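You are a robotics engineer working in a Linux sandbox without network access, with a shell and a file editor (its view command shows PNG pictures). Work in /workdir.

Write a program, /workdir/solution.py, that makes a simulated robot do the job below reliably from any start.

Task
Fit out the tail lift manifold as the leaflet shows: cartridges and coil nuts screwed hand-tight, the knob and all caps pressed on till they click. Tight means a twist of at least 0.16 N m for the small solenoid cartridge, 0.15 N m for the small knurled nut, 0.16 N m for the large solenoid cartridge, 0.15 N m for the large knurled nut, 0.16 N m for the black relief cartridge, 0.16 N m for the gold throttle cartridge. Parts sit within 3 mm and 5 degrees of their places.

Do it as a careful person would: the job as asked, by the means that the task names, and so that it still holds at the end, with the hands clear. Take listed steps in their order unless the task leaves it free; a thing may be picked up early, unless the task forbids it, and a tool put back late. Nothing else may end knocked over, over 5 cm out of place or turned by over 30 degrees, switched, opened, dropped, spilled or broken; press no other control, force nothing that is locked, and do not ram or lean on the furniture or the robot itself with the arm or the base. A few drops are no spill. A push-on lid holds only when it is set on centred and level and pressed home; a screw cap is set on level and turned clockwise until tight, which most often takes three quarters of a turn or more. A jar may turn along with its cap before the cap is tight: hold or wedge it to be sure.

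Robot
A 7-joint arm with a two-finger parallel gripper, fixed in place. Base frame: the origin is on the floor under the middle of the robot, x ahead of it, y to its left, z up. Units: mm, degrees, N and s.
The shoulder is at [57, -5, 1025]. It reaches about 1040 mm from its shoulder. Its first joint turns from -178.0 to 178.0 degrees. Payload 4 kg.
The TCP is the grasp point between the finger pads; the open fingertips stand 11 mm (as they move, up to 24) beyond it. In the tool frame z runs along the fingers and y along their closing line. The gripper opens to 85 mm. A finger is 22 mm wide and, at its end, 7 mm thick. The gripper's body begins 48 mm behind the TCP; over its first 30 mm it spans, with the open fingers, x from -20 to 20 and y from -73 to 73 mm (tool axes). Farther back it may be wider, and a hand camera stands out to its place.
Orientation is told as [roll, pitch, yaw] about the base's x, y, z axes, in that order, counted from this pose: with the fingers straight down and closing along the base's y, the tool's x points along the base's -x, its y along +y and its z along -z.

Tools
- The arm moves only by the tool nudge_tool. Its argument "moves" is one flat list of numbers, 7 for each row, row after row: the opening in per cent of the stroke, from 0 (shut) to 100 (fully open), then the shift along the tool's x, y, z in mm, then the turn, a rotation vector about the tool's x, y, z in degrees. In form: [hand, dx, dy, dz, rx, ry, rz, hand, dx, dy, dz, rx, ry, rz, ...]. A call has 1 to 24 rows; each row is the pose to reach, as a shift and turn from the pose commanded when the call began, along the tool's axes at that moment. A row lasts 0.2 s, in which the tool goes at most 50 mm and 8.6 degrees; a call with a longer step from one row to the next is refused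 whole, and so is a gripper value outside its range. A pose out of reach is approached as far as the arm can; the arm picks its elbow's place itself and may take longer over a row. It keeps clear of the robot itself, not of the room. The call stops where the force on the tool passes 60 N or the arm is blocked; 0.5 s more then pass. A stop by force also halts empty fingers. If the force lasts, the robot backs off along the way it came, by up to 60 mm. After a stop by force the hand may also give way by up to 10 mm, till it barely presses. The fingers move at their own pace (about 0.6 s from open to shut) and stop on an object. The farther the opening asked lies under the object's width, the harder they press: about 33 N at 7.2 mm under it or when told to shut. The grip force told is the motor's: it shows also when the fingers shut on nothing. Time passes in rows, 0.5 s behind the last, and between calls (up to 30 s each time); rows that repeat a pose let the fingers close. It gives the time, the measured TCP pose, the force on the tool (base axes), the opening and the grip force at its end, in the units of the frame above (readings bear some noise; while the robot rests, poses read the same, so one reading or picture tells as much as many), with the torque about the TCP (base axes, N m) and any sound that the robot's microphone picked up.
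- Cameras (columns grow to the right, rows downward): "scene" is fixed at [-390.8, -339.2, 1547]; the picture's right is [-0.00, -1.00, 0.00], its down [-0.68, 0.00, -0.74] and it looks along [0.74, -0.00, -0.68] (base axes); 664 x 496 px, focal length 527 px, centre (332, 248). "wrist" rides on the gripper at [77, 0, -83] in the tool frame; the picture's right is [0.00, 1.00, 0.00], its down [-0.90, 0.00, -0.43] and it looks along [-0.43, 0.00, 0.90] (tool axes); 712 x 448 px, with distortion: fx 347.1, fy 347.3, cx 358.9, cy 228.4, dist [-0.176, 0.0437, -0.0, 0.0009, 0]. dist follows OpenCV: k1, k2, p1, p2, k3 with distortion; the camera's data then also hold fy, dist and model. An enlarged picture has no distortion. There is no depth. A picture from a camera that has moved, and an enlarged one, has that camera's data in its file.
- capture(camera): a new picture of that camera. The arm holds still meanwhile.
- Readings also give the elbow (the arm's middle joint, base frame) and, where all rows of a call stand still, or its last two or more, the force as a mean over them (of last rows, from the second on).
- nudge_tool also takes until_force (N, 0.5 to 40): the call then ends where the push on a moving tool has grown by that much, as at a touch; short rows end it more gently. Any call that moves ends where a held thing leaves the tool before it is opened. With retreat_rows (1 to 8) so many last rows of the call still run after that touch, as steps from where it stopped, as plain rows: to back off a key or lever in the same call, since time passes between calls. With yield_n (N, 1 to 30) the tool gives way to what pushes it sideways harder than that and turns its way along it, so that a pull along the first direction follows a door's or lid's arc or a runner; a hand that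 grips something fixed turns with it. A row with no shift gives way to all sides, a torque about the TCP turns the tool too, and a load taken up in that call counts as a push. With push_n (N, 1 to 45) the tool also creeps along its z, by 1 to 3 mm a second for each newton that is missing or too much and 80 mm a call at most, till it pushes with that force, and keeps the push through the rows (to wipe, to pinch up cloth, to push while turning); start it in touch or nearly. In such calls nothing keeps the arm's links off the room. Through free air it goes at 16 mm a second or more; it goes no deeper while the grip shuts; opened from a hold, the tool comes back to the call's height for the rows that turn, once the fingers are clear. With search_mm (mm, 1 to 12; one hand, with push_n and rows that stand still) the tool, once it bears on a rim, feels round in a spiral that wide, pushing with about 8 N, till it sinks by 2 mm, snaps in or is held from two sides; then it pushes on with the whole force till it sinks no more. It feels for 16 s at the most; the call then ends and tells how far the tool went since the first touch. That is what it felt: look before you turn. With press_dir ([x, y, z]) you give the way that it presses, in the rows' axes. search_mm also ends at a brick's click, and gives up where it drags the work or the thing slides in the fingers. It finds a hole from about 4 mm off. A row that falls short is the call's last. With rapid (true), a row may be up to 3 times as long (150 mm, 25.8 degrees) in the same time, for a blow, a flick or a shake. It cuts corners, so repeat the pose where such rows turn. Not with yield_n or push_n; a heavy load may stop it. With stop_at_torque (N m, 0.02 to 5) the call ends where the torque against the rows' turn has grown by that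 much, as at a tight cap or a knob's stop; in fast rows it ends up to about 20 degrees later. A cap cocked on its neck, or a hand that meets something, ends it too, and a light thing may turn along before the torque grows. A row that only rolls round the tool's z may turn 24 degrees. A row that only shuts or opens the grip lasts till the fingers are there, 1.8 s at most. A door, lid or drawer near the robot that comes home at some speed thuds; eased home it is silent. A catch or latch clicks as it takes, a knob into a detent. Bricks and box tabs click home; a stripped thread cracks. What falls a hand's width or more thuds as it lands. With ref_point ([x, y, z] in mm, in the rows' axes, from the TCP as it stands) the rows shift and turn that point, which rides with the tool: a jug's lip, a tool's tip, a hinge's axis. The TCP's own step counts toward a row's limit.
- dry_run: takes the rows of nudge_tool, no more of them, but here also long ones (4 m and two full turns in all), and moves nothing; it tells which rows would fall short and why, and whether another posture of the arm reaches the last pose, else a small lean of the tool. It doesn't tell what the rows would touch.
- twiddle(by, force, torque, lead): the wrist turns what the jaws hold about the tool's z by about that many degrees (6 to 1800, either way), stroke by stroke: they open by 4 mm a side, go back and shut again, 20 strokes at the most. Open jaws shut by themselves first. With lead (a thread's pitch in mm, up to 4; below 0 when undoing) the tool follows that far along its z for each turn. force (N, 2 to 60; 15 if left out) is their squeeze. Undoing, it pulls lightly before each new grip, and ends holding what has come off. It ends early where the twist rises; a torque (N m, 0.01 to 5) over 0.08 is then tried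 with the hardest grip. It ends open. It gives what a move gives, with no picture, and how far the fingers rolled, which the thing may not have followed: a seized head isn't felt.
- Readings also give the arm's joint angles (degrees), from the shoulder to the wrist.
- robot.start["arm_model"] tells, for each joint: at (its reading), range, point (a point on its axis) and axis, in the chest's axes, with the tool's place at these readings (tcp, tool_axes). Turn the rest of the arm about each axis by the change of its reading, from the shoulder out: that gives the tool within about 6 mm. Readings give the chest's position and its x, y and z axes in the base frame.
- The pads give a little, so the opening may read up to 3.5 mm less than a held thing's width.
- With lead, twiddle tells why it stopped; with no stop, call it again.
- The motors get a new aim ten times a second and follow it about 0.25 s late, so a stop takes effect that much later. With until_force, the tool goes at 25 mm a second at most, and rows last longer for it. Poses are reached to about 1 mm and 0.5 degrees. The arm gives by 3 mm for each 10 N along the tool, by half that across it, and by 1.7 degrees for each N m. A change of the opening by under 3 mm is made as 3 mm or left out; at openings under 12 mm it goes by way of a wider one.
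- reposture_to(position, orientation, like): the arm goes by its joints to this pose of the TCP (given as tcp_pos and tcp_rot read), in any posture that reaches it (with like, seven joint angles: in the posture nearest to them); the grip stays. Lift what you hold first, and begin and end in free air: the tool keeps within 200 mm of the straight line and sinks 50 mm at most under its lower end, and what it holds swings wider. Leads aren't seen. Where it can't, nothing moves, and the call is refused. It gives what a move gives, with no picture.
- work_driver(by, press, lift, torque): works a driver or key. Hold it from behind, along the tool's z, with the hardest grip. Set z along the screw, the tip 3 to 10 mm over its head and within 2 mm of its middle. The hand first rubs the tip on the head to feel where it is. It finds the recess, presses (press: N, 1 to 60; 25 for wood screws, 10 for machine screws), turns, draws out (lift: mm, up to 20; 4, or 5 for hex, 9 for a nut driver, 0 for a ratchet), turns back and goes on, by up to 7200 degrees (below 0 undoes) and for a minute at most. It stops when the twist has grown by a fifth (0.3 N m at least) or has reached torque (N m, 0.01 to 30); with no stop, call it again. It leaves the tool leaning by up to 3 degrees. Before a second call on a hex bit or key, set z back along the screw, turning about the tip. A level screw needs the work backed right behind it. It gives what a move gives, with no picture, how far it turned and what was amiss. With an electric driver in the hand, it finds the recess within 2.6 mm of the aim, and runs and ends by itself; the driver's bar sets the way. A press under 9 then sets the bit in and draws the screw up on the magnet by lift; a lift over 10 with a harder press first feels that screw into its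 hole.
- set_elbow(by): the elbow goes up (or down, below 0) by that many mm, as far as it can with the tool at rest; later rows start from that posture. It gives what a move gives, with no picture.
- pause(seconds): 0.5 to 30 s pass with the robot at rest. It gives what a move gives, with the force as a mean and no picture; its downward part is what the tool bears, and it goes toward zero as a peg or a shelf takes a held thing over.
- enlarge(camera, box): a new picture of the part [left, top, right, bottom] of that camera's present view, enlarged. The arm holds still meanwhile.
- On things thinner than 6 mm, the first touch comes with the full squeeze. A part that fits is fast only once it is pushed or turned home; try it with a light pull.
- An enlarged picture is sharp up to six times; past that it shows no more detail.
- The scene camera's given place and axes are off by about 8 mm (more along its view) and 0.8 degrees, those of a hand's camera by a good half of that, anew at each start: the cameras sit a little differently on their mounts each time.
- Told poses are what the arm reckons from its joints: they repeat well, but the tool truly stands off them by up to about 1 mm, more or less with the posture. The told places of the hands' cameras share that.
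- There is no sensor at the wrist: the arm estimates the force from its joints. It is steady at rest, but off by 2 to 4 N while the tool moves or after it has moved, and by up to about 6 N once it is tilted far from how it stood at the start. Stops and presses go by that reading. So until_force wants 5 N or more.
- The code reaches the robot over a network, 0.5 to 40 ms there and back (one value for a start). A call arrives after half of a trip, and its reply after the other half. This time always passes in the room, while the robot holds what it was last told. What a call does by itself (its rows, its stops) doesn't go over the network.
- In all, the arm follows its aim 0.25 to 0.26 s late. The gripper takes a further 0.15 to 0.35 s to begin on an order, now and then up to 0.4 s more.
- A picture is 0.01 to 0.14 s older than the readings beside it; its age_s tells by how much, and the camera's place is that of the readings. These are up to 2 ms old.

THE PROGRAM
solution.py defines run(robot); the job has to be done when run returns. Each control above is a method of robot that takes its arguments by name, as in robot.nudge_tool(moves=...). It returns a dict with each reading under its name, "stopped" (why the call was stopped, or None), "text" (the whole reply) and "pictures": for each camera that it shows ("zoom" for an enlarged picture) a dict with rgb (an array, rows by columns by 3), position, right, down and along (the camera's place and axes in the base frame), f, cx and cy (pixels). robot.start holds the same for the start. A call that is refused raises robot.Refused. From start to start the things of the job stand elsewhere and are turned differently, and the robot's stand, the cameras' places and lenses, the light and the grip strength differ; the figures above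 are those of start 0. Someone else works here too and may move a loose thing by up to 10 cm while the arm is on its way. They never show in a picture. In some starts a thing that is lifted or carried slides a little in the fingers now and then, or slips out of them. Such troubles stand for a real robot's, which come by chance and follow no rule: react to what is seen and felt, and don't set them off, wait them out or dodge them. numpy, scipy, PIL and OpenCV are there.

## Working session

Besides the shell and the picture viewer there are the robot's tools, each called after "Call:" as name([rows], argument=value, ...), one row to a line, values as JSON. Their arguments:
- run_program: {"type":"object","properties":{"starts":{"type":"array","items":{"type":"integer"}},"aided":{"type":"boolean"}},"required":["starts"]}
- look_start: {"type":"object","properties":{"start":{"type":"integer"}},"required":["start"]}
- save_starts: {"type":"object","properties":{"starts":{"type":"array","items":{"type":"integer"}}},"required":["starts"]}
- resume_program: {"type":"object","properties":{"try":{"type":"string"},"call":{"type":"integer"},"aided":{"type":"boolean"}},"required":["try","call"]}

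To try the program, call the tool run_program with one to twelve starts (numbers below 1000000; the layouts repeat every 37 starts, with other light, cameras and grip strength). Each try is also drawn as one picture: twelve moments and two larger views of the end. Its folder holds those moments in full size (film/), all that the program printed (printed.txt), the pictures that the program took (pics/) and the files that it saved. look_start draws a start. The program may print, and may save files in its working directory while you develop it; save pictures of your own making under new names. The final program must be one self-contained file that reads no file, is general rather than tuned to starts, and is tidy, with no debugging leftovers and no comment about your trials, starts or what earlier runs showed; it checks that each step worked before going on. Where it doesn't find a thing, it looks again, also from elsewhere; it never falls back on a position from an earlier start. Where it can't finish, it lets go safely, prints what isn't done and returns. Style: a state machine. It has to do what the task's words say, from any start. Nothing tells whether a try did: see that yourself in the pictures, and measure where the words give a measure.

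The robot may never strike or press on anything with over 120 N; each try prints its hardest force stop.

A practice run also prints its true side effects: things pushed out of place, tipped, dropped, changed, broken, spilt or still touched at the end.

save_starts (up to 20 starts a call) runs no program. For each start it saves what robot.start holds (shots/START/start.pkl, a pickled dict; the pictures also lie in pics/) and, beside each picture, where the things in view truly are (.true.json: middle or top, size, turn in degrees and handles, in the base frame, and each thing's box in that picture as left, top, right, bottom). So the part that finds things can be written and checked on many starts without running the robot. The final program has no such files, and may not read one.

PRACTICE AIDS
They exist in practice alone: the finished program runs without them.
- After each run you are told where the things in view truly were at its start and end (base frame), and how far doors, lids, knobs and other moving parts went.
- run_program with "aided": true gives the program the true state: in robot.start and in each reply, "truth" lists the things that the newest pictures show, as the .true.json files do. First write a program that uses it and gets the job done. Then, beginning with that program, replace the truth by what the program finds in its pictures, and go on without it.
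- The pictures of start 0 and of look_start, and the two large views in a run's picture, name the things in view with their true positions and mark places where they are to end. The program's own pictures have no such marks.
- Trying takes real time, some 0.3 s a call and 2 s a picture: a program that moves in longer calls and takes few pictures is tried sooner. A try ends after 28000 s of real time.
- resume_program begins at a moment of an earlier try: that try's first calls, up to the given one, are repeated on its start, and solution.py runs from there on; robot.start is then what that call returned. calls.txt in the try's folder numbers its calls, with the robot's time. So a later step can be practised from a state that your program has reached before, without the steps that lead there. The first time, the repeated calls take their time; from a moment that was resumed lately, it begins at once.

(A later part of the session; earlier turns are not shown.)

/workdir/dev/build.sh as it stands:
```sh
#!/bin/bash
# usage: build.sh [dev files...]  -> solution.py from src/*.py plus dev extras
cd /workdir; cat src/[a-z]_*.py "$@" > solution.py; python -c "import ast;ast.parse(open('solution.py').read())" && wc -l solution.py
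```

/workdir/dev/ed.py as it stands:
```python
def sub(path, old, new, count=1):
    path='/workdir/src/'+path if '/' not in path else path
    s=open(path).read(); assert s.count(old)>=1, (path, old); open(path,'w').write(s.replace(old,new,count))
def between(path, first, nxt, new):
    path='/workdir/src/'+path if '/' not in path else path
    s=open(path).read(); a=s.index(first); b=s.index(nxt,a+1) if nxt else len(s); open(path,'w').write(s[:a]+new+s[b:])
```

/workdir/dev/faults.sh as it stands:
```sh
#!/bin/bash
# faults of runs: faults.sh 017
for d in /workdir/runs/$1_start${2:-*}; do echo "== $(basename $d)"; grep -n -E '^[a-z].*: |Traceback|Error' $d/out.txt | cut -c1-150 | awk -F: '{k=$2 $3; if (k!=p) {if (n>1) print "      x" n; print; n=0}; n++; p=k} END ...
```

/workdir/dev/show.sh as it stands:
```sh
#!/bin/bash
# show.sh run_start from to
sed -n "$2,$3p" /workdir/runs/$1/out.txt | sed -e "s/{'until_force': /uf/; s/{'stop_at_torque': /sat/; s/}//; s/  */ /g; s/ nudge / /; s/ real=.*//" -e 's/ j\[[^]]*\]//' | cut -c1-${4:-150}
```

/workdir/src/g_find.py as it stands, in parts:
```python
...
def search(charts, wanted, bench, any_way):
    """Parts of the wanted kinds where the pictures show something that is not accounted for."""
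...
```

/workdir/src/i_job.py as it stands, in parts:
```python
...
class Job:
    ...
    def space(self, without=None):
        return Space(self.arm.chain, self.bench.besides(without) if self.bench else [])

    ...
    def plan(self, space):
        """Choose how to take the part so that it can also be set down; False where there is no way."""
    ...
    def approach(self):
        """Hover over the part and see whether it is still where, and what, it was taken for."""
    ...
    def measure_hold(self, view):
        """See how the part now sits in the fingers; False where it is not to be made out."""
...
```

Call:
run_program(starts=[0,1,3,4,5,8,10,21], aided=true)

```text
start 0: the program ran to its end; ended at 1837 s after 768 calls; force stops 0; side effects: none; picture: runs/020_start0/film.png
truly, at the start (base frame, mm): small coil spacer middle [725.0, -218.0, 744.0], turned -17.0 degrees; small valve coil middle [474.0, -79.0, 760.0], turned 51.0 degrees; large coil spacer middle [259.0, -325.0, 744.0], turned -66.0 degrees; large valve coil middle [424.0, -181.0, 765.0], turned -57.0 degrees; small solenoid cartridge middle [857.0, -36.0, 753.0], turned -106.0 degrees; small knurled nut middle [330.0, -227.0, 747.0], turned -56.0 degrees; large solenoid cartridge middle [666.0, -283.0, 757.0], turned 60.0 degrees; large knurled nut middle [619.0, -62.0, 747.0], turned -69.0 degrees; black relief cartridge middle [797.0, -149.0, 757.0], turned 62.0 degrees; gold throttle cartridge middle [771.0, 91.0, 753.0], turned -97.0 degrees; orange tamper cap middle [186.0, -514.0, 752.0], turned -162.0 degrees; green throttle knob middle [346.0, -655.0, 749.0], turned -138.0 degrees; red port cap middle [151.0, -335.0, 748.0], turned -37.0 degrees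; yellow port cap middle [406.0, -501.0, 748.0], turned -112.0 degrees; yellow port cap middle [236.0, -547.0, 748.0], turned -109.0 degrees; black port cap middle [228.0, -458.0, 748.0], turned -33.0 degrees
truly, at the end (base frame, mm): small valve coil middle [549.0, -288.0, 851.0], turned -134.0 degrees; large valve coil middle [499.0, -337.0, 856.0], turned -134.0 degrees; small solenoid cartridge middle [545.0, -284.0, 828.0], turned 1.0 degrees; small knurled nut middle [545.0, -284.0, 878.0], turned -63.0 degrees; large solenoid cartridge middle [496.0, -333.0, 833.0], turned -149.0 degrees; large knurled nut middle [496.0, -333.0, 888.0], turned -127.0 degrees; black relief cartridge middle [446.0, -383.0, 814.0], turned 119.0 degrees; gold throttle cartridge middle [397.0, -432.0, 807.0], turned 150.0 degrees; orange tamper cap middle [446.0, -383.0, 842.0], turned 178.0 degrees; green throttle knob middle [397.0, -432.0, 838.0], turned -122.0 degrees; red port cap middle [513.0, -231.0, 825.0], turned 38.0 degrees; yellow port cap middle [485.0, -259.0, 825.0], turned 128.0 degrees; yellow port cap middle [457.0, -287.0, 825.0], turned -34.0 degrees; black port cap middle [428.0, -315.0, 825.0], turned 42.0 degrees; yellow port cap middle [372.0, -372.0, 825.0], turned -79.0 degrees; yellow port cap middle [400.0, -344.0, 825.0], turned -114.0 degrees
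left 0 [] bad 3 ['A2:yellow port cap:[57.8 56.6  0. ] 0 0', 'B2:yellow port cap:[86.1 84.8  0. ] 0 0', 'T:blue port cap:unseen'] faults 0 t=1836 real=1168

start 1: the program ran to its end; ended at 520 s after 274 calls; force stops 0; side effects: none; picture: runs/020_start1/film.png
truly, at the start (base frame, mm): small coil spacer middle [623.0, -28.0, 744.0], turned 23.0 degrees; small valve coil middle [415.0, -249.0, 760.0], turned -109.0 degrees; large coil spacer middle [727.0, -43.0, 744.0], turned -78.0 degrees; large valve coil middle [839.0, -237.0, 765.0], turned -112.0 degrees; small solenoid cartridge middle [655.0, -341.0, 753.0], turned -70.0 degrees; small knurled nut middle [768.0, -191.0, 747.0], turned 139.0 degrees; large solenoid cartridge middle [637.0, -164.0, 758.0], turned 109.0 degrees; large knurled nut middle [408.0, -336.0, 747.0], turned 29.0 degrees; black relief cartridge middle [517.0, -66.0, 757.0], turned -72.0 degrees; gold throttle cartridge middle [671.0, 69.0, 753.0], turned 0.0 degrees; orange tamper cap middle [461.0, -205.0, 752.0], turned 163.0 degrees; green throttle knob middle [283.0, -351.0, 749.0], turned -3.0 degrees; red port cap middle [190.0, -728.0, 748.0], turned -10.0 degrees; yellow port cap middle [567.0, -480.0, 748.0], turned 143.0 degrees; yellow port cap middle [162.0, -539.0, 748.0], turned 146.0 degrees; black port cap middle [318.0, -660.0, 748.0], turned -52.0 degrees
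truly, at the end (base frame, mm): small coil spacer middle [623.0, -28.0, 744.0], turned 23.0 degrees; small valve coil middle [415.0, -249.0, 760.0], turned -109.0 degrees; large coil spacer middle [727.0, -43.0, 744.0], turned -78.0 degrees; large valve coil middle [839.0, -237.0, 765.0], turned -112.0 degrees; small solenoid cartridge middle [655.0, -341.0, 753.0], turned -70.0 degrees; small knurled nut middle [768.0, -191.0, 747.0], turned 139.0 degrees; large solenoid cartridge middle [637.0, -164.0, 758.0], turned 109.0 degrees; large knurled nut middle [408.0, -336.0, 747.0], turned 29.0 degrees; black relief cartridge middle [517.0, -66.0, 757.0], turned -72.0 degrees; gold throttle cartridge middle [432.0, -467.0, 807.0], turned 60.0 degrees; orange tamper cap middle [461.0, -205.0, 752.0], turned 163.0 degrees; green throttle knob middle [283.0, -351.0, 749.0], turned -3.0 degrees; red port cap middle [549.0, -266.0, 825.0], turned 71.0 degrees; yellow port cap middle [520.0, -294.0, 825.0], turned -127.0 degrees; yellow port cap middle [407.0, -407.0, 825.0], turned 130.0 degrees; black port cap middle [464.0, -351.0, 825.0], turned 21.0 degrees
CRASH
left 11 ['black relief cartridge at RV'] bad 0 [] faults 0 t=518 real=513

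start 3: the program ran to its end; ended at 2165 s after 942 calls; force stops 0; side effects: none; picture: runs/020_start3/film.png
truly, at the start (base frame, mm): small coil spacer middle [605.0, -370.0, 744.0], turned -104.0 degrees; small valve coil middle [654.0, 67.0, 760.0], turned 96.0 degrees; large coil spacer middle [376.0, -283.0, 744.0], turned 112.0 degrees; large valve coil middle [795.0, -228.0, 765.0], turned -67.0 degrees; small solenoid cartridge middle [653.0, -146.0, 753.0], turned 108.0 degrees; small knurled nut middle [556.0, -170.0, 747.0], turned -133.0 degrees; large solenoid cartridge middle [730.0, -23.0, 758.0], turned -23.0 degrees; large knurled nut middle [436.0, -173.0, 747.0], turned -23.0 degrees; black relief cartridge middle [538.0, -87.0, 757.0], turned 117.0 degrees; gold throttle cartridge middle [513.0, -240.0, 757.0], turned 38.0 degrees; orange tamper cap middle [428.0, -312.0, 752.0], turned -27.0 degrees; green throttle knob middle [460.0, -517.0, 749.0], turned 164.0 degrees; red port cap middle [300.0, -408.0, 748.0], turned 26.0 degrees; yellow port cap middle [229.0, -559.0, 748.0], turned 45.0 degrees; yellow port cap middle [356.0, -644.0, 748.0], turned 164.0 degrees; black port cap middle [321.0, -700.0, 748.0], turned -126.0 degrees
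truly, at the end (base frame, mm): small valve coil middle [549.0, -358.0, 851.0], turned -134.0 degrees; large valve coil middle [499.0, -408.0, 856.0], turned -135.0 degrees; small solenoid cartridge middle [545.0, -354.0, 828.0], turned 150.0 degrees; small knurled nut middle [545.0, -354.0, 878.0], turned -153.0 degrees; large solenoid cartridge middle [496.0, -404.0, 833.0], turned 150.0 degrees; large knurled nut middle [496.0, -404.0, 888.0], turned -51.0 degrees; black relief cartridge middle [446.0, -453.0, 814.0], turned 60.0 degrees; gold throttle cartridge middle [397.0, -503.0, 807.0], turned 46.0 degrees; orange tamper cap middle [446.0, -453.0, 842.0], turned -128.0 degrees; green throttle knob middle [397.0, -503.0, 838.0], turned -31.0 degrees; red port cap middle [513.0, -301.0, 825.0], turned 85.0 degrees; yellow port cap middle [443.0, -374.0, 819.0], turned -141.0 degrees; yellow port cap middle [485.0, -330.0, 825.0], turned -121.0 degrees; black port cap middle [428.0, -386.0, 825.0], turned 155.0 degrees; yellow port cap middle [400.0, -414.0, 825.0], turned 163.0 degrees; yellow port cap middle [457.0, -358.0, 825.0], turned -13.0 degrees
left 1 ['yellow port cap at B2'] bad 4 ['B1:yellow port cap:[-13.6 -15.8  -6. ] 86 -0', 'A2:yellow port cap:[43.  40.7 -6. ] 86 -0', 'B2:yellow port cap:[71.3 68.9 -6. ] 86 -0'] faults 10 t=2165 real=1476

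start 4: the program ran to its end; ended at 1246 s after 545 calls; force stops 0; side effects: none; picture: runs/020_start4/film.png
truly, at the start (base frame, mm): small coil spacer middle [282.0, -289.0, 744.0], turned -146.0 degrees; small valve coil middle [597.0, -30.0, 760.0], turned 58.0 degrees; large coil spacer middle [734.0, -307.0, 744.0], turned 101.0 degrees; large valve coil middle [503.0, -109.0, 765.0], turned 38.0 degrees; small solenoid cartridge middle [751.0, -44.0, 753.0], turned 165.0 degrees; small knurled nut middle [281.0, -203.0, 747.0], turned 9.0 degrees; large solenoid cartridge middle [625.0, -248.0, 758.0], turned 144.0 degrees; large knurled nut middle [416.0, -152.0, 747.0], turned 133.0 degrees; black relief cartridge middle [233.0, -346.0, 757.0], turned -178.0 degrees; gold throttle cartridge middle [503.0, -249.0, 754.0], turned 133.0 degrees; orange tamper cap middle [238.0, -638.0, 752.0], turned 6.0 degrees; green throttle knob middle [215.0, -438.0, 749.0], turned -129.0 degrees; red port cap middle [172.0, -702.0, 748.0], turned -34.0 degrees; yellow port cap middle [281.0, -376.0, 748.0], turned -130.0 degrees; yellow port cap middle [339.0, -607.0, 748.0], turned -147.0 degrees; black port cap middle [23.0, -562.0, 748.0], turned -109.0 degrees
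truly, at the end (base frame, mm): small valve coil middle [478.0, -358.0, 851.0], turned -135.0 degrees; large coil spacer middle [425.0, -404.0, 827.0], turned 85.0 degrees; large valve coil middle [503.0, -109.0, 765.0], turned 38.0 degrees; small solenoid cartridge middle [474.0, -354.0, 828.0], turned 13.0 degrees; small knurled nut middle [281.0, -203.0, 747.0], turned 9.0 degrees; large solenoid cartridge middle [425.0, -404.0, 833.0], turned 45.0 degrees; large knurled nut middle [416.0, -152.0, 747.0], turned 133.0 degrees; black relief cartridge middle [375.0, -453.0, 814.0], turned -75.0 degrees; gold throttle cartridge middle [326.0, -503.0, 807.0], turned -59.0 degrees; orange tamper cap middle [238.0, -638.0, 752.0], turned 6.0 degrees; green throttle knob middle [215.0, -438.0, 749.0], turned -129.0 degrees; red port cap middle [443.0, -301.0, 825.0], turned 40.0 degrees; yellow port cap middle [414.0, -330.0, 825.0], turned -84.0 degrees; yellow port cap middle [330.0, -414.0, 825.0], turned -177.0 degrees; black port cap middle [358.0, -386.0, 825.0], turned -110.0 degrees; yellow port cap middle [386.0, -358.0, 825.0], turned 93.0 degrees
CRASH
left 5 ['large valve coil at SV2'] bad 0 [] faults 0 t=1246 real=856

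start 5: the program ran to its end; ended at 1839 s after 769 calls; force stops 0; side effects: none; picture: runs/020_start5/film.png
truly, at the start (base frame, mm): small coil spacer middle [293.0, -395.0, 744.0], turned 170.0 degrees; small valve coil middle [616.0, -112.0, 760.0], turned -75.0 degrees; large coil spacer middle [318.0, -343.0, 744.0], turned -51.0 degrees; large valve coil middle [553.0, -449.0, 765.0], turned -159.0 degrees; small solenoid cartridge middle [722.0, -438.0, 753.0], turned -145.0 degrees; small knurled nut middle [718.0, -147.0, 747.0], turned -179.0 degrees; large solenoid cartridge middle [483.0, -303.0, 758.0], turned -69.0 degrees; large knurled nut middle [184.0, -413.0, 747.0], turned 72.0 degrees; black relief cartridge middle [518.0, -161.0, 757.0], turned 23.0 degrees; gold throttle cartridge middle [400.0, -574.0, 753.0], turned 123.0 degrees; orange tamper cap middle [92.0, -729.0, 752.0], turned 108.0 degrees; green throttle knob middle [164.0, -597.0, 749.0], turned -164.0 degrees; red port cap middle [194.0, -649.0, 748.0], turned -2.0 degrees; yellow port cap middle [264.0, -680.0, 748.0], turned 174.0 degrees; yellow port cap middle [163.0, -724.0, 748.0], turned -90.0 degrees; black port cap middle [190.0, -806.0, 748.0], turned 68.0 degrees
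truly, at the end (base frame, mm): small valve coil middle [478.0, -429.0, 851.0], turned -135.0 degrees; large valve coil middle [429.0, -478.0, 856.0], turned -135.0 degrees; small solenoid cartridge middle [474.0, -425.0, 828.0], turned -46.0 degrees; small knurled nut middle [474.0, -425.0, 878.0], turned 144.0 degrees; large solenoid cartridge middle [425.0, -475.0, 833.0], turned 30.0 degrees; large knurled nut middle [425.0, -475.0, 888.0], turned 85.0 degrees; black relief cartridge middle [375.0, -524.0, 814.0], turned 45.0 degrees; gold throttle cartridge middle [466.0, -504.0, 753.0], turned 121.0 degrees; orange tamper cap middle [375.0, -524.0, 842.0], turned 167.0 degrees; green throttle knob middle [164.0, -597.0, 749.0], turned -164.0 degrees; red port cap middle [443.0, -372.0, 825.0], turned 73.0 degrees; yellow port cap middle [414.0, -400.0, 825.0], turned -110.0 degrees; yellow port cap middle [329.0, -485.0, 825.0], turned -107.0 degrees; black port cap middle [358.0, -457.0, 825.0], turned 38.0 degrees; yellow port cap middle [386.0, -429.0, 825.0], turned 99.0 degrees; yellow port cap middle [301.0, -513.0, 825.0], turned -148.0 degrees
left 2 ['gold throttle cartridge at FC'] bad 5 ['B1:yellow port cap:[29.1 28.9 -0. ] 0 0', 'B2:yellow port cap:[29.1 28.7 -0. ] 0 0', 'T:blue port cap:unseen'] faults 2 t=1839 real=1241

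start 8: the program ran to its end; ended at 1792 s after 763 calls; force stops 0; side effects: none; picture: runs/020_start8/film.png
truly, at the start (base frame, mm): small coil spacer middle [443.0, -75.0, 744.0], turned 125.0 degrees; small valve coil middle [835.0, -233.0, 760.0], turned 22.0 degrees; large coil spacer middle [277.0, -322.0, 744.0], turned -97.0 degrees; large valve coil middle [460.0, 6.0, 765.0], turned -87.0 degrees; small solenoid cartridge middle [532.0, -169.0, 753.0], turned -161.0 degrees; small knurled nut middle [392.0, -102.0, 747.0], turned 113.0 degrees; large solenoid cartridge middle [602.0, -75.0, 758.0], turned -168.0 degrees; large knurled nut middle [378.0, -237.0, 747.0], turned 45.0 degrees; black relief cartridge middle [601.0, -318.0, 756.0], turned 56.0 degrees; gold throttle cartridge middle [549.0, -60.0, 753.0], turned -122.0 degrees; orange tamper cap middle [205.0, -413.0, 752.0], turned -152.0 degrees; green throttle knob middle [227.0, -714.0, 749.0], turned -164.0 degrees; red port cap middle [93.0, -761.0, 748.0], turned 14.0 degrees; yellow port cap middle [465.0, -469.0, 748.0], turned 165.0 degrees; yellow port cap middle [187.0, -525.0, 748.0], turned 110.0 degrees; black port cap middle [131.0, -666.0, 748.0], turned -92.0 degrees
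truly, at the end (base frame, mm): small valve coil middle [513.0, -323.0, 851.0], turned -135.0 degrees; large valve coil middle [464.0, -372.0, 856.0], turned -135.0 degrees; small solenoid cartridge middle [510.0, -319.0, 828.0], turned 150.0 degrees; small knurled nut middle [510.0, -319.0, 878.0], turned 80.0 degrees; large solenoid cartridge middle [460.0, -368.0, 833.0], turned 149.0 degrees; large knurled nut middle [460.0, -368.0, 888.0], turned -146.0 degrees; black relief cartridge middle [411.0, -418.0, 814.0], turned -59.0 degrees; gold throttle cartridge middle [361.0, -467.0, 807.0], turned -59.0 degrees; orange tamper cap middle [411.0, -418.0, 842.0], turned -137.0 degrees; green throttle knob middle [361.0, -467.0, 838.0], turned -149.0 degrees; red port cap middle [478.0, -266.0, 825.0], turned 106.0 degrees; yellow port cap middle [450.0, -294.0, 825.0], turned -151.0 degrees; yellow port cap middle [365.0, -379.0, 825.0], turned 95.0 degrees; black port cap middle [393.0, -351.0, 825.0], turned -92.0 degrees; yellow port cap middle [337.0, -407.0, 825.0], turned 65.0 degrees; yellow port cap middle [421.0, -322.0, 825.0], turned 60.0 degrees
left 0 [] bad 3 ['B1:yellow port cap:[29.9 27.9 -0. ] 0 -0', 'B2:yellow port cap:[29.8 27.7 -0. ] 0 -0', 'T:blue port cap:unseen'] faults 1 t=1792 real=1133

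start 10: the program ran to its end; ended at 1776 s after 756 calls; force stops 0; side effects: none; picture: runs/020_start10/film.png
truly, at the start (base frame, mm): small coil spacer middle [481.0, -432.0, 744.0], turned -147.0 degrees; small valve coil middle [495.0, 31.0, 760.0], turned 111.0 degrees; large coil spacer middle [533.0, -353.0, 744.0], turned 62.0 degrees; large valve coil middle [305.0, -119.0, 765.0], turned 117.0 degrees; small solenoid cartridge middle [311.0, -226.0, 753.0], turned 133.0 degrees; small knurled nut middle [223.0, -201.0, 747.0], turned -171.0 degrees; large solenoid cartridge middle [763.0, -68.0, 758.0], turned 161.0 degrees; black relief cartridge middle [497.0, -83.0, 757.0], turned 119.0 degrees; gold throttle cartridge middle [638.0, 60.0, 753.0], turned -62.0 degrees; orange tamper cap middle [190.0, -637.0, 752.0], turned -84.0 degrees; green throttle knob middle [-51.0, -508.0, 749.0], turned -158.0 degrees; red port cap middle [57.0, -487.0, 748.0], turned 103.0 degrees; yellow port cap middle [380.0, -514.0, 748.0], turned 133.0 degrees; yellow port cap middle [36.0, -423.0, 748.0], turned -56.0 degrees; black port cap middle [210.0, -535.0, 748.0], turned 110.0 degrees; yellow port cap middle [259.0, -566.0, 748.0], turned 51.0 degrees
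truly, at the end (base frame, mm): small valve coil middle [443.0, -323.0, 851.0], turned -135.0 degrees; large valve coil middle [393.0, -372.0, 856.0], turned -134.0 degrees; small solenoid cartridge middle [439.0, -319.0, 828.0], turned 119.0 degrees; small knurled nut middle [439.0, -319.0, 878.0], turned 179.0 degrees; large solenoid cartridge middle [390.0, -368.0, 833.0], turned 151.0 degrees; large knurled nut middle [390.0, -368.0, 888.0], turned 172.0 degrees; black relief cartridge middle [340.0, -418.0, 814.0], turned -75.0 degrees; gold throttle cartridge middle [291.0, -467.0, 807.0], turned -90.0 degrees; orange tamper cap middle [340.0, -418.0, 842.0], turned -133.0 degrees; green throttle knob middle [291.0, -467.0, 838.0], turned -113.0 degrees; red port cap middle [407.0, -266.0, 825.0], turned -166.0 degrees; yellow port cap middle [379.0, -294.0, 825.0], turned -150.0 degrees; yellow port cap middle [266.0, -407.0, 825.0], turned -56.0 degrees; black port cap middle [322.0, -351.0, 825.0], turned 124.0 degrees; yellow port cap middle [351.0, -323.0, 825.0], turned 35.0 degrees; yellow port cap middle [294.0, -379.0, 825.0], turned -99.0 degrees
left 0 [] bad 3 ['B1:yellow port cap:[28.1 28.6  0. ] 0 -0', 'A2:yellow port cap:[-28.3 -27.9   0. ] 0 0', 'T:blue port cap:unseen'] faults 0 t=1776 real=1142

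start 21: the program ran to its end; ended at 1776 s after 739 calls; force stops 0; side effects: none; picture: runs/020_start21/film.png
truly, at the start (base frame, mm): small coil spacer middle [460.0, 362.0, 744.0], turned -78.0 degrees; small valve coil middle [409.0, 452.0, 760.0], turned 23.0 degrees; large coil spacer middle [404.0, 514.0, 744.0], turned 100.0 degrees; large valve coil middle [475.0, 177.0, 765.0], turned -11.0 degrees; small solenoid cartridge middle [666.0, 494.0, 753.0], turned 1.0 degrees; small knurled nut middle [407.0, 133.0, 747.0], turned -143.0 degrees; large solenoid cartridge middle [467.0, 272.0, 758.0], turned 82.0 degrees; large knurled nut middle [530.0, 525.0, 747.0], turned -62.0 degrees; black relief cartridge middle [750.0, 485.0, 757.0], turned 129.0 degrees; gold throttle cartridge middle [482.0, 88.0, 753.0], turned -169.0 degrees; orange tamper cap middle [500.0, -104.0, 752.0], turned 132.0 degrees; green throttle knob middle [533.0, -164.0, 749.0], turned -76.0 degrees; red port cap middle [486.0, 6.0, 748.0], turned 148.0 degrees; yellow port cap middle [522.0, -265.0, 748.0], turned -83.0 degrees; yellow port cap middle [712.0, -244.0, 748.0], turned -24.0 degrees; black port cap middle [655.0, -217.0, 748.0], turned -5.0 degrees
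truly, at the end (base frame, mm): small valve coil middle [641.0, 185.0, 851.0], turned -90.0 degrees; large valve coil middle [642.0, 115.0, 856.0], turned -91.0 degrees; small solenoid cartridge middle [636.0, 185.0, 828.0], turned 60.0 degrees; small knurled nut middle [636.0, 185.0, 878.0], turned -161.0 degrees; large solenoid cartridge middle [636.0, 115.0, 833.0], turned 91.0 degrees; large knurled nut middle [636.0, 115.0, 888.0], turned -114.0 degrees; black relief cartridge middle [636.0, 45.0, 814.0], turned 2.0 degrees; gold throttle cartridge middle [636.0, -25.0, 807.0], turned -180.0 degrees; orange tamper cap middle [636.0, 45.0, 842.0], turned -103.0 degrees; green throttle knob middle [636.0, -25.0, 838.0], turned -61.0 degrees; red port cap middle [576.0, 200.0, 825.0], turned -166.0 degrees; yellow port cap middle [576.0, 40.0, 825.0], turned -9.0 degrees; yellow port cap middle [576.0, 0.0, 825.0], turned 34.0 degrees; black port cap middle [576.0, 80.0, 825.0], turned 57.0 degrees; yellow port cap middle [576.0, 160.0, 825.0], turned -110.0 degrees; yellow port cap middle [576.0, 120.0, 825.0], turned 150.0 degrees
left 0 [] bad 3 ['A1:yellow port cap:[   1.5 -120.2    0. ] 0 0', 'B1:yellow port cap:[  1.5 -80.2   0. ] 0 0', 'T:blue port cap:unseen'] faults 0 t=1776 real=1148
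```

```bash
cd /workdir; dev/faults.sh 020; tail -12 runs/020_start1/out.txt | cut -c1-170; tail -5 runs/020_start4/out.txt | cut -c1-170; grep -c "lane None" runs/020*/out.txt; grep -h "left the tool" runs/020*/out.txt | cut -c1-160
```

```text
== 020_start0
== 020_start1
410:Traceback (most recent call last):
421:NameError: name 'space' is not defined. Did you mean: 'self.space'?
== 020_start10
== 020_start21
== 020_start3
159:yellow port cap at B1: the part is not to be made out in the fingers
185:yellow port cap at B1: the yellow port cap is no longer there
266:yellow port cap at B1: the yellow port cap is not on its place
387:yellow port cap at A2: the yellow port cap has slipped out of the fingers
451:yellow port cap at B2: the yellow port cap lies where the hand cannot get at it
      x6
== 020_start4
811:Traceback (most recent call last):
822:NameError: name 'space' is not defined. Did you mean: 'self.space'?
== 020_start5
495:gold throttle cartridge at FC: the gold throttle cartridge lies where the hand cannot get at it
509:gold throttle cartridge at FC: the part lies where the hand cannot take it
== 020_start8
774:small valve coil at SV1: the arm finds no way there
Traceback (most recent call last):
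  File "solution.py", line 2242, in run
    try: J.run()
         ~~~~~^^
  File "solution.py", line 1525, in run
    state = state()
  File "solution.py", line 2204, in g
    r = f(self)
  File "solution.py", line 1832, in approach
    return self.approach if self.plan(space) else self.choose
                                      ^^^^^
NameError: name 'space' is not defined. Did you mean: 'self.space'?
    r = f(self)
  File "solution.py", line 1832, in approach
    return self.approach if self.plan(space) else self.choose
                                      ^^^^^
NameError: name 'space' is not defined. Did you mean: 'self.space'?
runs/020_start0/out.txt:0
runs/020_start1/out.txt:0
runs/020_start10/out.txt:2
runs/020_start21/out.txt:1
runs/020_start3/out.txt:0
runs/020_start4/out.txt:0
runs/020_start5/out.txt:1
runs/020_start8/out.txt:3
    c249 427s nudge n7  p[ 35.77 -43.75  72.1 ] w0.0 F[-1.4  1.3 -0.1] T0.12 j[-25  34  29  98  -9  40 -35] STOP 5: the held thing left the tool ['heard: thud']
```

```bash
cd /workdir && export OMP_NUM_THREADS=1; python -m pyflakes --version 2>&1 | head -1; dev/show.sh 020_start3 140 186 130; echo ...; dev/show.sh 020_start3 232 268 130; echo ...;  dev/show.sh 020_start3 378 388 130
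```

```text
python3.13: No module named pyflakes
 c102 177s n7 uf8 p[263.82 -51.86 -36.7 ] w37.2 F[-1.5 1.7 -0.3] T0.0 
 pic 31
 fit settle/take [ 0.14 -0.03 -0.07 0. 0. 0. ] share 0.99
 c104 178s n3 uf7 p[263.75 -52.07 -39.2 ] w37.2 F[-0.7 -0.8 0.5] T-0.03 
 c105 180s n1 p[263.68 -52. -38.7 ] w20.8 F[0.9 0.2 2.7] T0.05 
 c106 180s n2 uf20 p[263.54 -52. -31.1 ] w20.8 F[0.4 1. 0.2] T-0.12 
 c107 182s n2 p[263.82 -52. -14.9 ] w20.8 F[ 0.7 1.2 -3. ] T-0.06 
CARRY_OVER yellow port cap at B1 t=182
 lane (33, 140) 0.2s
 c108 187s n24 p[-40.12 -34.74 64.3 ] w17.6 F[0. 0.9 0.4] T0.1 
 c109 188s pause n0 p[-40.05 -34.67 64.7 ] w17.6 F[0.1 0.9 0.4] T0.12 
 pic 32
 pic 33
 fit measure_hold/carry_over [-0.31 -0.51 -0.13 0.02 -0.13 -0. ] share 0.17
 fit measure_hold/carry_over [-0.19 -0.43 -0.01 0.01 -0.07 -0. ] share 0.22
 fit measure_hold/carry_over [-1.68 -0.19 0.34 0.01 -1.14 0. ] share 0.25
 fit measure_hold/carry_over [-0.09 -0.05 -0.18 0. 0.01 0.01] share 0.22
 fit measure_hold/carry_over [-1.55 0.3 -3.74 -0.01 3.62 -0. ] share 0.27
 fit measure_hold/carry_over [-0.04 0.07 0. -0. 0.03 -0. ] share 0.25
yellow port cap at B1: the part is not to be made out in the fingers
RECOVER yellow port cap at B1 t=188
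UNLOAD yellow port cap at B1 t=188
CARRY_OVER yellow port cap at B1 t=188
 lane (33, 140) 0.2s
 c112 194s n24 p[280.22 -99.85 -7.4 ] w17.6 F[-0.3 1. 0. ] T-0.04 
 c113 195s pause n0 p[280.08 -99.85 -7.1 ] w17.6 F[-0.3 1. 0. ] T-0.04 
 pic 34
 pic 35
 fit measure_hold/carry_over [-0.01 0.1 -0.04 -0. 0.01 0. ] share 0.09
 fit measure_hold/carry_over [0.1 0.07 0.07 0. 0.02 0. ] share 0.07
 fit measure_hold/carry_over [-3.31 0.16 -1.69 -0. -0.74 0. ] share 0.26
 fit measure_hold/carry_over [-0.06 -0.07 0.04 0.01 -0.04 0. ] share 0.24
 fit measure_hold/carry_over [-2.86 0.13 -4.07 -0. 0.57 0. ] share 0.31
 fit measure_hold/carry_over [-0.06 0.15 -0.05 -0. -0.01 -0. ] share 0.28
PUT_ASIDE yellow port cap at B1 t=195
 c116 198s n7 uf7 p[ 279.94 -100.13 -34.2 ] w17.6 F[-0.5 1.3 0.3] T0.03 
 c117 201s n15 uf6 p[280.22 -99.99 -45.7 ] w17.6 F[-0.8 2.1 0.5] T0.07 STOP 13: touch 
 c118 202s n1 p[280.43 -99.92 -44.7 ] w30.4 F[0.3 1. 2.2] T-0.01 
 c119 203s n6 p[ 280.01 -100.2 20.7 ] w30.4 F[ 0.8 0.8 -1.7] T-0.22 
CHOOSE yellow port cap at B1 t=203
 plan yellow port cap at [ 280. -100. -59.5] tilt 0 tooltilt 0 phi 0 tip [-0. 0. 3.38] w 21 open 37 cost 6.1 aside False
APPROACH yellow port cap at B1 t=203
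 c120 205s n2 p[ 279.73 -100.2 25.7 ] w67.2 F[-0.4 0.6 0.3] T-0.11 
 c121 206s pause n0 p[ 279.73 -100.2 25.3 ] w67.2 F[-0.3 0.6 0.3] T-0.12 
 pic 36
yellow port cap at B1: the yellow port cap is no longer there
RECOVER yellow port cap at B1 t=206
...
 fit measure_hold/carry_over [ 0.13 0.3 -0. 0. -0.05 0.01] share 0.59
 fit measure_hold/carry_over [ 0.14 -0.02 -0.08 0. -0.27 -0. ] share 0.62
 fit measure_hold/carry_over [ 0.13 0.3 -0.1 0. 0.17 0.01] share 0.59
 fit measure_hold/carry_over [ 0.15 -0.03 -0.04 0. -0.25 0. ] share 0.60
 fit measure_hold/carry_over [ 0.05 0.26 -0.2 -0. 0.7 0. ] share 0.60
 fit measure_hold/carry_over [ 0.09 0. 0.01 -0. -0.15 0. ] share 0.63
 fit sighted/carry_over [-0.21 0.02 -0.34 -0.01 0. 0.01] share 0.86
SET_ON yellow port cap at B1 t=246
 c152 247s n3 p[-19.96 -34.92 46.9 ] w17.2 F[ 0.6 -0.2 -1. ] T-0.18 
 c153 249s n11 uf7 p[-20.18 -34. 41.8 ] w17.2 F[ 1. -0.3 1.2] T-0.27 STOP 7: touch 
 c154 266s n3 {'push_n': 10, 'search_mm': 3 p[-15.16 -32.79 40.8 ] w17.2 F[ 1.8 -0.9 6.2] T-0.4 
 c155 273s n3 {'push_n': 10, 'search_mm': 3 p[ -3.35 -30.44 32.9 ] w17.2 F[-1.2 -1.7 0.5] T-0.19 STOP 3: it sank and bears again, 
 c156 276s n17 uf16 p[ -3.71 -30.66 33.1 ] w16.8 F[-1.7 0. 0. ] T-0.32 STOP 12: touch 
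 c157 277s n1 p[ -5.12 -30.09 32.7 ] w31.2 F[-1.3 0.4 -1.4] T-0.43 
 c158 279s n6 p[ -4.34 -30.16 74.7 ] w31.2 F[-0.1 0.2 -1.5] T-0.43 
PRESS yellow port cap at B1 t=279
 c159 284s n20 p[-39.48 -34.38 83.8 ] w31.2 F[-0.5 0.9 -0.6] T0.09 
 c160 285s n1 p[-39.48 -34.38 83.8 ] w0.0 F[-0.5 0.9 -0.6] T0.1 
 c161 287s n6 uf8 p[-39.69 -34.31 57.7 ] w0.0 F[-0.3 0.5 -1. ] T0.08 
 c162 291s n19 uf40 p[-39.98 -34.45 45.8 ] w0.0 F[-4.7 4.9 15.9] T0.09 
 c163 292s n5 p[-40.12 -34.31 80.9 ] w0.0 F[-2.5 1. -1. ] T-0.2 
INSPECT yellow port cap at B1 t=292
 c164 294s n1 p[-40.33 -34.1 80.7 ] w85.2 F[-1.6 1.2 -0.5] T-0.08 
 pic 46
 fit sighted/gauge [-0.14 -0.13 -0.16 -0.01 0.03 -0.01] share 0.84
 pic 47
 gauge None proof False
 c167 300s n24 p[-77.68 -73.4 93.2 ] w85.2 F[0.7 0.6 0.1] T-0.23 
 c168 302s n10 p[ -7.3 -90.06 80.5 ] w85.2 F[ 1.6 -0.7 0.2] T0.15 
 c169 304s pause n0 p[ -7.37 -90.13 80.3 ] w85.2 F[ 1.6 -0.7 0.2] T0.15 
 pic 48
 fit sighted/gauge [ 0.51 0.13 -0.34 0. -0.02 0.01] share 0.84
 pic 49
 gauge None proof False
yellow port cap at B1: the yellow port cap is not on its place
RECOVER yellow port cap at B1 t=304
 c172 305s n4 p[ -6.95 -90.41 110.4 ] w85.2 F[ 0.8 -0.7 -1.3] T-0.21 
...
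 fit settle/take [ 0.48 -0.08 -0.09 0. 0. 0. ] share 0.92
 c244 417s n3 uf7 p[431.55 53.17 -37.6 ] w37.2 F[ 0.7 0.9 -0.3] T0.07 
 c245 418s n1 p[431.55 53.17 -37.6 ] w20.4 F[ 0.6 0.9 -0.3] T0.06 
 c246 419s n2 uf20 p[431.4 52.88 -29.4 ] w20.4 F[ 0.8 -0.4 0.4] T-0.16 
 c247 420s n2 p[431.83 52.18 -13.6 ] w20.4 F[-0.8 0.6 -1.3] T0.14 
CARRY_OVER yellow port cap at A2 t=420
 lane (45, 142) 0.2s
 c248 426s n24 p[ 58.26 -102.63 28.8 ] w20.4 F[ 1.9 2. -0.3] T-0.1 
 c249 427s n7 p[ 35.77 -43.75 72.1 ] w0.0 F[-1.4 1.3 -0.1] T0.12 STOP 5: the held thing left the tool ['heard: thud']
yellow port cap at A2: the yellow port cap has slipped out of the fingers
RECOVER yellow port cap at A2 t=427
```

```bash
cd /workdir && sed -n 300,510p runs/020_start5/out.txt | grep -v "^    " | cut -c1-150 | grep -v "^CHOOSE" | head -70; sed -n 766,778p runs/020_start8/out.txt | cut -c1-190
```

```text
CARRY_OVER blue port cap at T t=326 real=401 cpu=82
SET_ON blue port cap at T t=330 real=405 cpu=83
INSPECT blue port cap at T t=339 real=409 cpu=83
  gauge [0.2  0.23 0.11 0.29 0.  ] proof True
MAKE_ROOM gold throttle cartridge at FC t=341 real=414 cpu=86
SHOVE gold throttle cartridge at FC t=341 real=418 cpu=89
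MAKE_ROOM gold throttle cartridge at FC t=366 real=432 cpu=94
SHOVE gold throttle cartridge at FC t=366 real=436 cpu=97
MAKE_ROOM gold throttle cartridge at FC t=389 real=449 cpu=101
SHOVE gold throttle cartridge at FC t=389 real=460 cpu=107
MAKE_ROOM gold throttle cartridge at FC t=416 real=472 cpu=109
SHOVE gold throttle cartridge at FC t=416 real=472 cpu=109
MAKE_ROOM gold throttle cartridge at FC t=437 real=489 cpu=113
SHOVE gold throttle cartridge at FC t=437 real=489 cpu=113
MAKE_ROOM gold throttle cartridge at FC t=462 real=503 cpu=115
SHOVE gold throttle cartridge at FC t=462 real=509 cpu=117
MAKE_ROOM gold throttle cartridge at FC t=483 real=527 cpu=122
SHOVE gold throttle cartridge at FC t=483 real=534 cpu=126
MAKE_ROOM gold throttle cartridge at FC t=507 real=548 cpu=129
SHOVE gold throttle cartridge at FC t=507 real=553 cpu=133
MAKE_ROOM gold throttle cartridge at FC t=530 real=564 cpu=136
SHOVE gold throttle cartridge at FC t=530 real=568 cpu=138
MAKE_ROOM gold throttle cartridge at FC t=551 real=580 cpu=141
SHOVE gold throttle cartridge at FC t=551 real=580 cpu=141
MAKE_ROOM gold throttle cartridge at FC t=574 real=591 cpu=144
SHOVE gold throttle cartridge at FC t=574 real=591 cpu=144
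MAKE_ROOM gold throttle cartridge at FC t=595 real=606 cpu=149
SHOVE gold throttle cartridge at FC t=595 real=613 cpu=152
MAKE_ROOM gold throttle cartridge at FC t=606 real=620 cpu=154
SHOVE gold throttle cartridge at FC t=606 real=624 cpu=157
MAKE_ROOM gold throttle cartridge at FC t=627 real=640 cpu=162
SHOVE gold throttle cartridge at FC t=627 real=647 cpu=167
gold throttle cartridge at FC: the gold throttle cartridge lies where the hand cannot get at it
RECOVER gold throttle cartridge at FC t=627 real=649 cpu=168
SEEK gold throttle cartridge at FC t=638 real=651 cpu=168
MAKE_ROOM gold throttle cartridge at FC t=645 real=662 cpu=174
gold throttle cartridge at FC: the part lies where the hand cannot take it
RECOVER gold throttle cartridge at FC t=645 real=662 cpu=174
    fit settle/take [ 0.09  0.03 -0.33  0.    0.    0.  ] share 0.74
    c514 1121s nudge n3 {'until_force': 7} p[-393.46  192.66  -28.  ] w53.3 F[ 0.8 -0.2 -0.1] T-0.01 j[-23  75 -38  37  54  58 136]  
    c515 1122s nudge n1  p[-393.67  192.88  -26.8 ] w34.3 F[0.7 0.5 1.3] T-0.03 j[-23  75 -38  36  54  59 137]  
    c516 1123s nudge n2 {'until_force': 20} p[-393.04  192.52  -20.4 ] w34.3 F[ 2.   1.3 -3. ] T-0.12 j[-23  74 -38  37  54  59 137]  
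    c517 1124s nudge n2  p[-393.46  191.96   -2.1 ] w34.3 F[ 1.7  0.2 -3.1] T-0.1 j[-23  73 -39  36  53  61 138]  
CARRY_OVER small valve coil at SV1 t=1124 real=775 cpu=137
    lane None 0.2s
    c518 1127s nudge n11  p[-335.13   96.4   332.5 ] w34.3 F[ 0.6  0.3 -2.6] T0.06 j[-24  46 -46  31  47  91 146]  
small valve coil at SV1: the arm finds no way there
RECOVER small valve coil at SV1 t=1127 real=777 cpu=138
UNLOAD small valve coil at SV1 t=1127 real=777 cpu=138
CARRY_OVER small valve coil at SV1 t=1127 real=777 cpu=138
    lane (65, 400) 0.2s
```

```bash
cd /workdir && export OMP_NUM_THREADS=1 OPENBLAS_NUM_THREADS=1; cat > dev/lint.py <<'E'
import ast,builtins,glob,symtable,re,collections
src=''.join(open(f).read() for f in sorted(glob.glob('/workdir/src/[a-z]_*.py'))); top=symtable.symtable(src,'s','exec'); tree=ast.parse(src)
G={s.get_name() for s in top.get_symbols() if s.is_assigned() or s.is_imported()}|set(dir(builtins))
def walk(t):
    for s in t.get_symbols():
        if s.is_global() and s.is_referenced() and s.get_name() not in G: print('undefined',s.get_name(),'in',t.get_name())
    for c in t.get_children(): walk(c)
walk(top)
words=collections.Counter(re.findall(r'\w+',src))
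defs={n.name for n in ast.walk(tree) if isinstance(n,(ast.FunctionDef,ast.ClassDef))}
print('unused',[n for n in (defs|G)-set(dir(builtins)) if words[n]<2 and not n.startswith('__')])
for f in ast.walk(tree):
    if isinstance(f,ast.FunctionDef):
        st={n.id for n in ast.walk(f) if isinstance(n,ast.Name) and isinstance(n.ctx,ast.Store)}|{a.arg for a in f.args.args}; ld={n.id for n in ast.walk(f) if isinstance(n,ast.Name) and isinstance(n.ctx,ast.Load)}
        if st-ld-{'_','self'}: print('unused local',f.name,st-ld-{'_','self'})
known=defs|{n.attr for n in ast.walk(tree) if isinstance(n,ast.Attribute) and isinstance(n.ctx,ast.Store)}|{n.target.id for n in ast.walk(tree) if isinstance(n,ast.AnnAssign)}
print('unknown attrs',{n.attr for n in ast.walk(tree) if isinstance(n,ast.Attribute) and n.attr not in known and ast.unparse(n.value) in ('self','arm','self.arm','space','self.bench','part','step','self.step','move','self.move','kind','part.kind','self.hold','self.chain')})
E
python - <<'E'
exec(open('/workdir/dev/ed.py').read())
sub('i_job.py','return self.approach if self.plan(space) else self.choose','return self.approach if self.plan(self.space()) else self.choose')
E
sed -i 's#^cd /workdir; cat#cd /workdir; python dev/lint.py; cat#' dev/build.sh; python dev/lint.py
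cat > tmp/w.py <<'E'
exec(open('/workdir/dev/lib.py').read())
import re,collections
W=collections.defaultdict(list); S=collections.defaultdict(list); H=collections.defaultdict(list)
for d in sorted(glob.glob('/workdir/runs/0[12][07]_start*/out.txt')):
    for line in open(d):
        m=re.match(r'  plan (.*) at .* w (\d+) open',line)
        if m: name,w=m.group(1),m.group(2)
        if line[0].isupper(): st=line.split()[0]
        m=re.search(r"until_force': 20\}.* w([\d.]+) ",line)
        if m: W[name,w].append(float(m.group(1)))
        m=re.search(r'fit settle/approach.*share ([\d.]+)',line)
        if m: S[name].append(float(m.group(1)))
        m=re.search(r'fit measure_hold.*share ([\d.]+)',line)
        if m: last=float(m.group(1))
        if line.startswith('SET_ON'): H[name].append(last)
for k,v in sorted(W.items()): print(k,len(v),np.percentile(v,[0,10,50,100]),'| share',np.percentile(S[k[0]],[0,10,50]),'| held',np.percentile(H[k[0]] or [0],[0,10,50]))
E
python tmp/w.py; sed -n 186,232p runs/020_start3/out.txt | grep -v "^    c" | cut -c1-120; W=400 C=4 T=1 python dev/pics.py tmp/a.png 020_start3:33,35,36,40,42,45,47,49
```

```text
unused []
unknown attrs set()
('black port cap', '17') 14 [16.5  16.56 16.8  17.2 ] | share [0.94 0.97 1.  ] | held [0.91 0.93 0.97]
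('black relief cartridge', '37') 18 [36.7 36.7 36.8 36.9] | share [0.58 0.66 0.78] | held [0.75 0.76 0.86]
('blue port cap', '28') 14 [27.2  27.23 28.   28.1 ] | share [0.98 0.99 1.  ] | held [0.96 0.97 0.99]
('gold throttle cartridge', '31') 15 [28.   29.28 31.2  31.2 ] | share [0.56 0.66 0.76] | held [0.51 0.73 0.9 ]
('green throttle knob', '30') 9 [29.2 29.2 29.6 29.9] | share [0.95 0.97 1.  ] | held [0.93 0.95 0.97]
('large coil spacer', '28') 13 [26.   26.02 27.6  28.  ] | share [0.98 0.98 0.99] | held [0.78 0.84 0.87]
('large knurled nut', '31') 10 [28.8  28.8  29.85 30.8 ] | share [0.99 0.99 1.  ] | held [0.93 0.96 0.98]
('large solenoid cartridge', '16') 3 [15.2  15.28 15.6  16.  ] | share [0.43 0.53 0.7 ] | held [0.73 0.76 0.8 ]
('large solenoid cartridge', '23') 1 [24.1 24.1 24.1 24.1] | share [0.43 0.53 0.7 ] | held [0.73 0.76 0.8 ]
('large solenoid cartridge', '25') 1 [25.5 25.5 25.5 25.5] | share [0.43 0.53 0.7 ] | held [0.73 0.76 0.8 ]
('large solenoid cartridge', '42') 13 [16.  41.2 41.6 41.7] | share [0.43 0.53 0.7 ] | held [0.73 0.76 0.8 ]
('large valve coil', '46') 9 [44.4 44.4 44.5 46. ] | share [0.62 0.67 0.76] | held [0.71 0.73 0.83]
('orange tamper cap', '24') 16 [22.   22.3  23.95 24.1 ] | share [0.89 0.98 1.  ] | held [0.95 0.97 1.  ]
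('red port cap', '24') 14 [23.1  23.29 24.   24.2 ] | share [0.99 1.   1.  ] | held [0.92 0.94 1.  ]
('small coil spacer', '25') 13 [23.2  23.76 24.4  24.8 ] | share [0.98 0.99 1.  ] | held [0.86 0.89 0.91]
('small knurled nut', '28') 11 [26.  26.  27.2 27.7] | share [1. 1. 1.] | held [0.93 0.95 0.99]
('small solenoid cartridge', '13') 7 [12.8 12.8 12.8 12.9] | share [0.51 0.58 0.63] | held [0.73 0.73 0.83]
('small solenoid cartridge', '31') 15 [12.8 30.8 30.8 31.2] | share [0.51 0.58 0.63] | held [0.73 0.73 0.83]
('small valve coil', '37') 14 [34.3  35.53 36.35 36.9 ] | share [0.79 0.8  0.84] | held [0.72 0.78 0.85]
('yellow port cap', '21') 58 [17.2  20.47 20.8  21.3 ] | share [0.42 0.99 1.  ] | held [0.63 0.95 0.99]
RECOVER yellow port cap at B1 t=206 real=340 cpu=83
CHOOSE yellow port cap at B1 t=208 real=340 cpu=83
SEEK yellow port cap at B1 t=208 real=340 cpu=83
    pic 37
    pic 38
CHOOSE yellow port cap at B1 t=215 real=349 cpu=87
  plan yellow port cap at [ 233.46 -115.57  -57.61] tilt 90 tooltilt 37 phi 53 tip [-0.27 -0.    3.65] w 21 open 37 cost
APPROACH yellow port cap at B1 t=215 real=350 cpu=88
EXAMINE yellow port cap at B1 t=215 real=350 cpu=88
    pic 39
    pic 40
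    fit settle/examine [-0.16 -0.59 -0.01  0.    0.   -3.54] share 0.18
    hollow 0.44660194174757284
CHOOSE yellow port cap at B1 t=223 real=354 cpu=89
  plan yellow port cap at [ 233.59 -116.16  -57.62] tilt 90 tooltilt 37 phi 53 tip [-0.27 -0.    6.53] w 21 open 37 cost
APPROACH yellow port cap at B1 t=223 real=356 cpu=91
    pic 41
    pic 42
    fit settle/approach [ 0.2  -0.38 -0.08 -0.   -0.   -2.42] share 0.42
TAKE yellow port cap at B1 t=228 real=361 cpu=92
    pic 43
    fit settle/take [-1.74  0.2  -0.02  0.   -0.   -1.19] share 0.36
CARRY_OVER yellow port cap at B1 t=238 real=365 cpu=92
    lane (56, 129) 0.5s
    pic 44
    pic 45
    fit measure_hold/carry_over [ 0.13  0.3  -0.    0.   -0.05  0.01] share 0.59
33 yellow port cap belief [ 229.01 -559.99  749.43] [([454.0, -357.0, 899.0], 111.0, 3), ([485.0, -330.0, 825.0], -121.0, 0)]
35 yellow port cap belief [ 229.01 -559.99  749.43] [([184.0, -534.0, 828.0], 36.0, 3), ([485.0, -330.0, 825.0], -121.0, 0)]
36 yellow port cap belief [ 183.65 -537.64  748.5 ] [([206.0, -492.0, 750.0], -100.0, 87), ([485.0, -330.0, 825.0], -121.0, 0)]
40 yellow port cap belief [ 205.61 -493.75  750.39] [([206.0, -492.0, 750.0], -100.0, 87), ([485.0, -330.0, 825.0], -121.0, 0)]
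42 yellow port cap belief [ 205.1  -493.42  750.38] [([206.0, -492.0, 750.0], -100.0, 87), ([485.0, -330.0, 825.0], -121.0, 0)]
45 yellow port cap belief [ 206.08 -491.17  750.19] [([457.0, -358.0, 856.0], -135.0, 90), ([485.0, -330.0, 825.0], -121.0, 0)]
47 yellow port cap belief [ 206.08 -491.17  750.19] [([443.0, -374.0, 819.0], -134.0, 91), ([485.0, -330.0, 825.0], -121.0, 0)]
49 yellow port cap belief [ 206.08 -491.17  750.19] [([443.0, -374.0, 819.0], -134.0, 91), ([485.0, -330.0, 825.0], -121.0, 0)]
```

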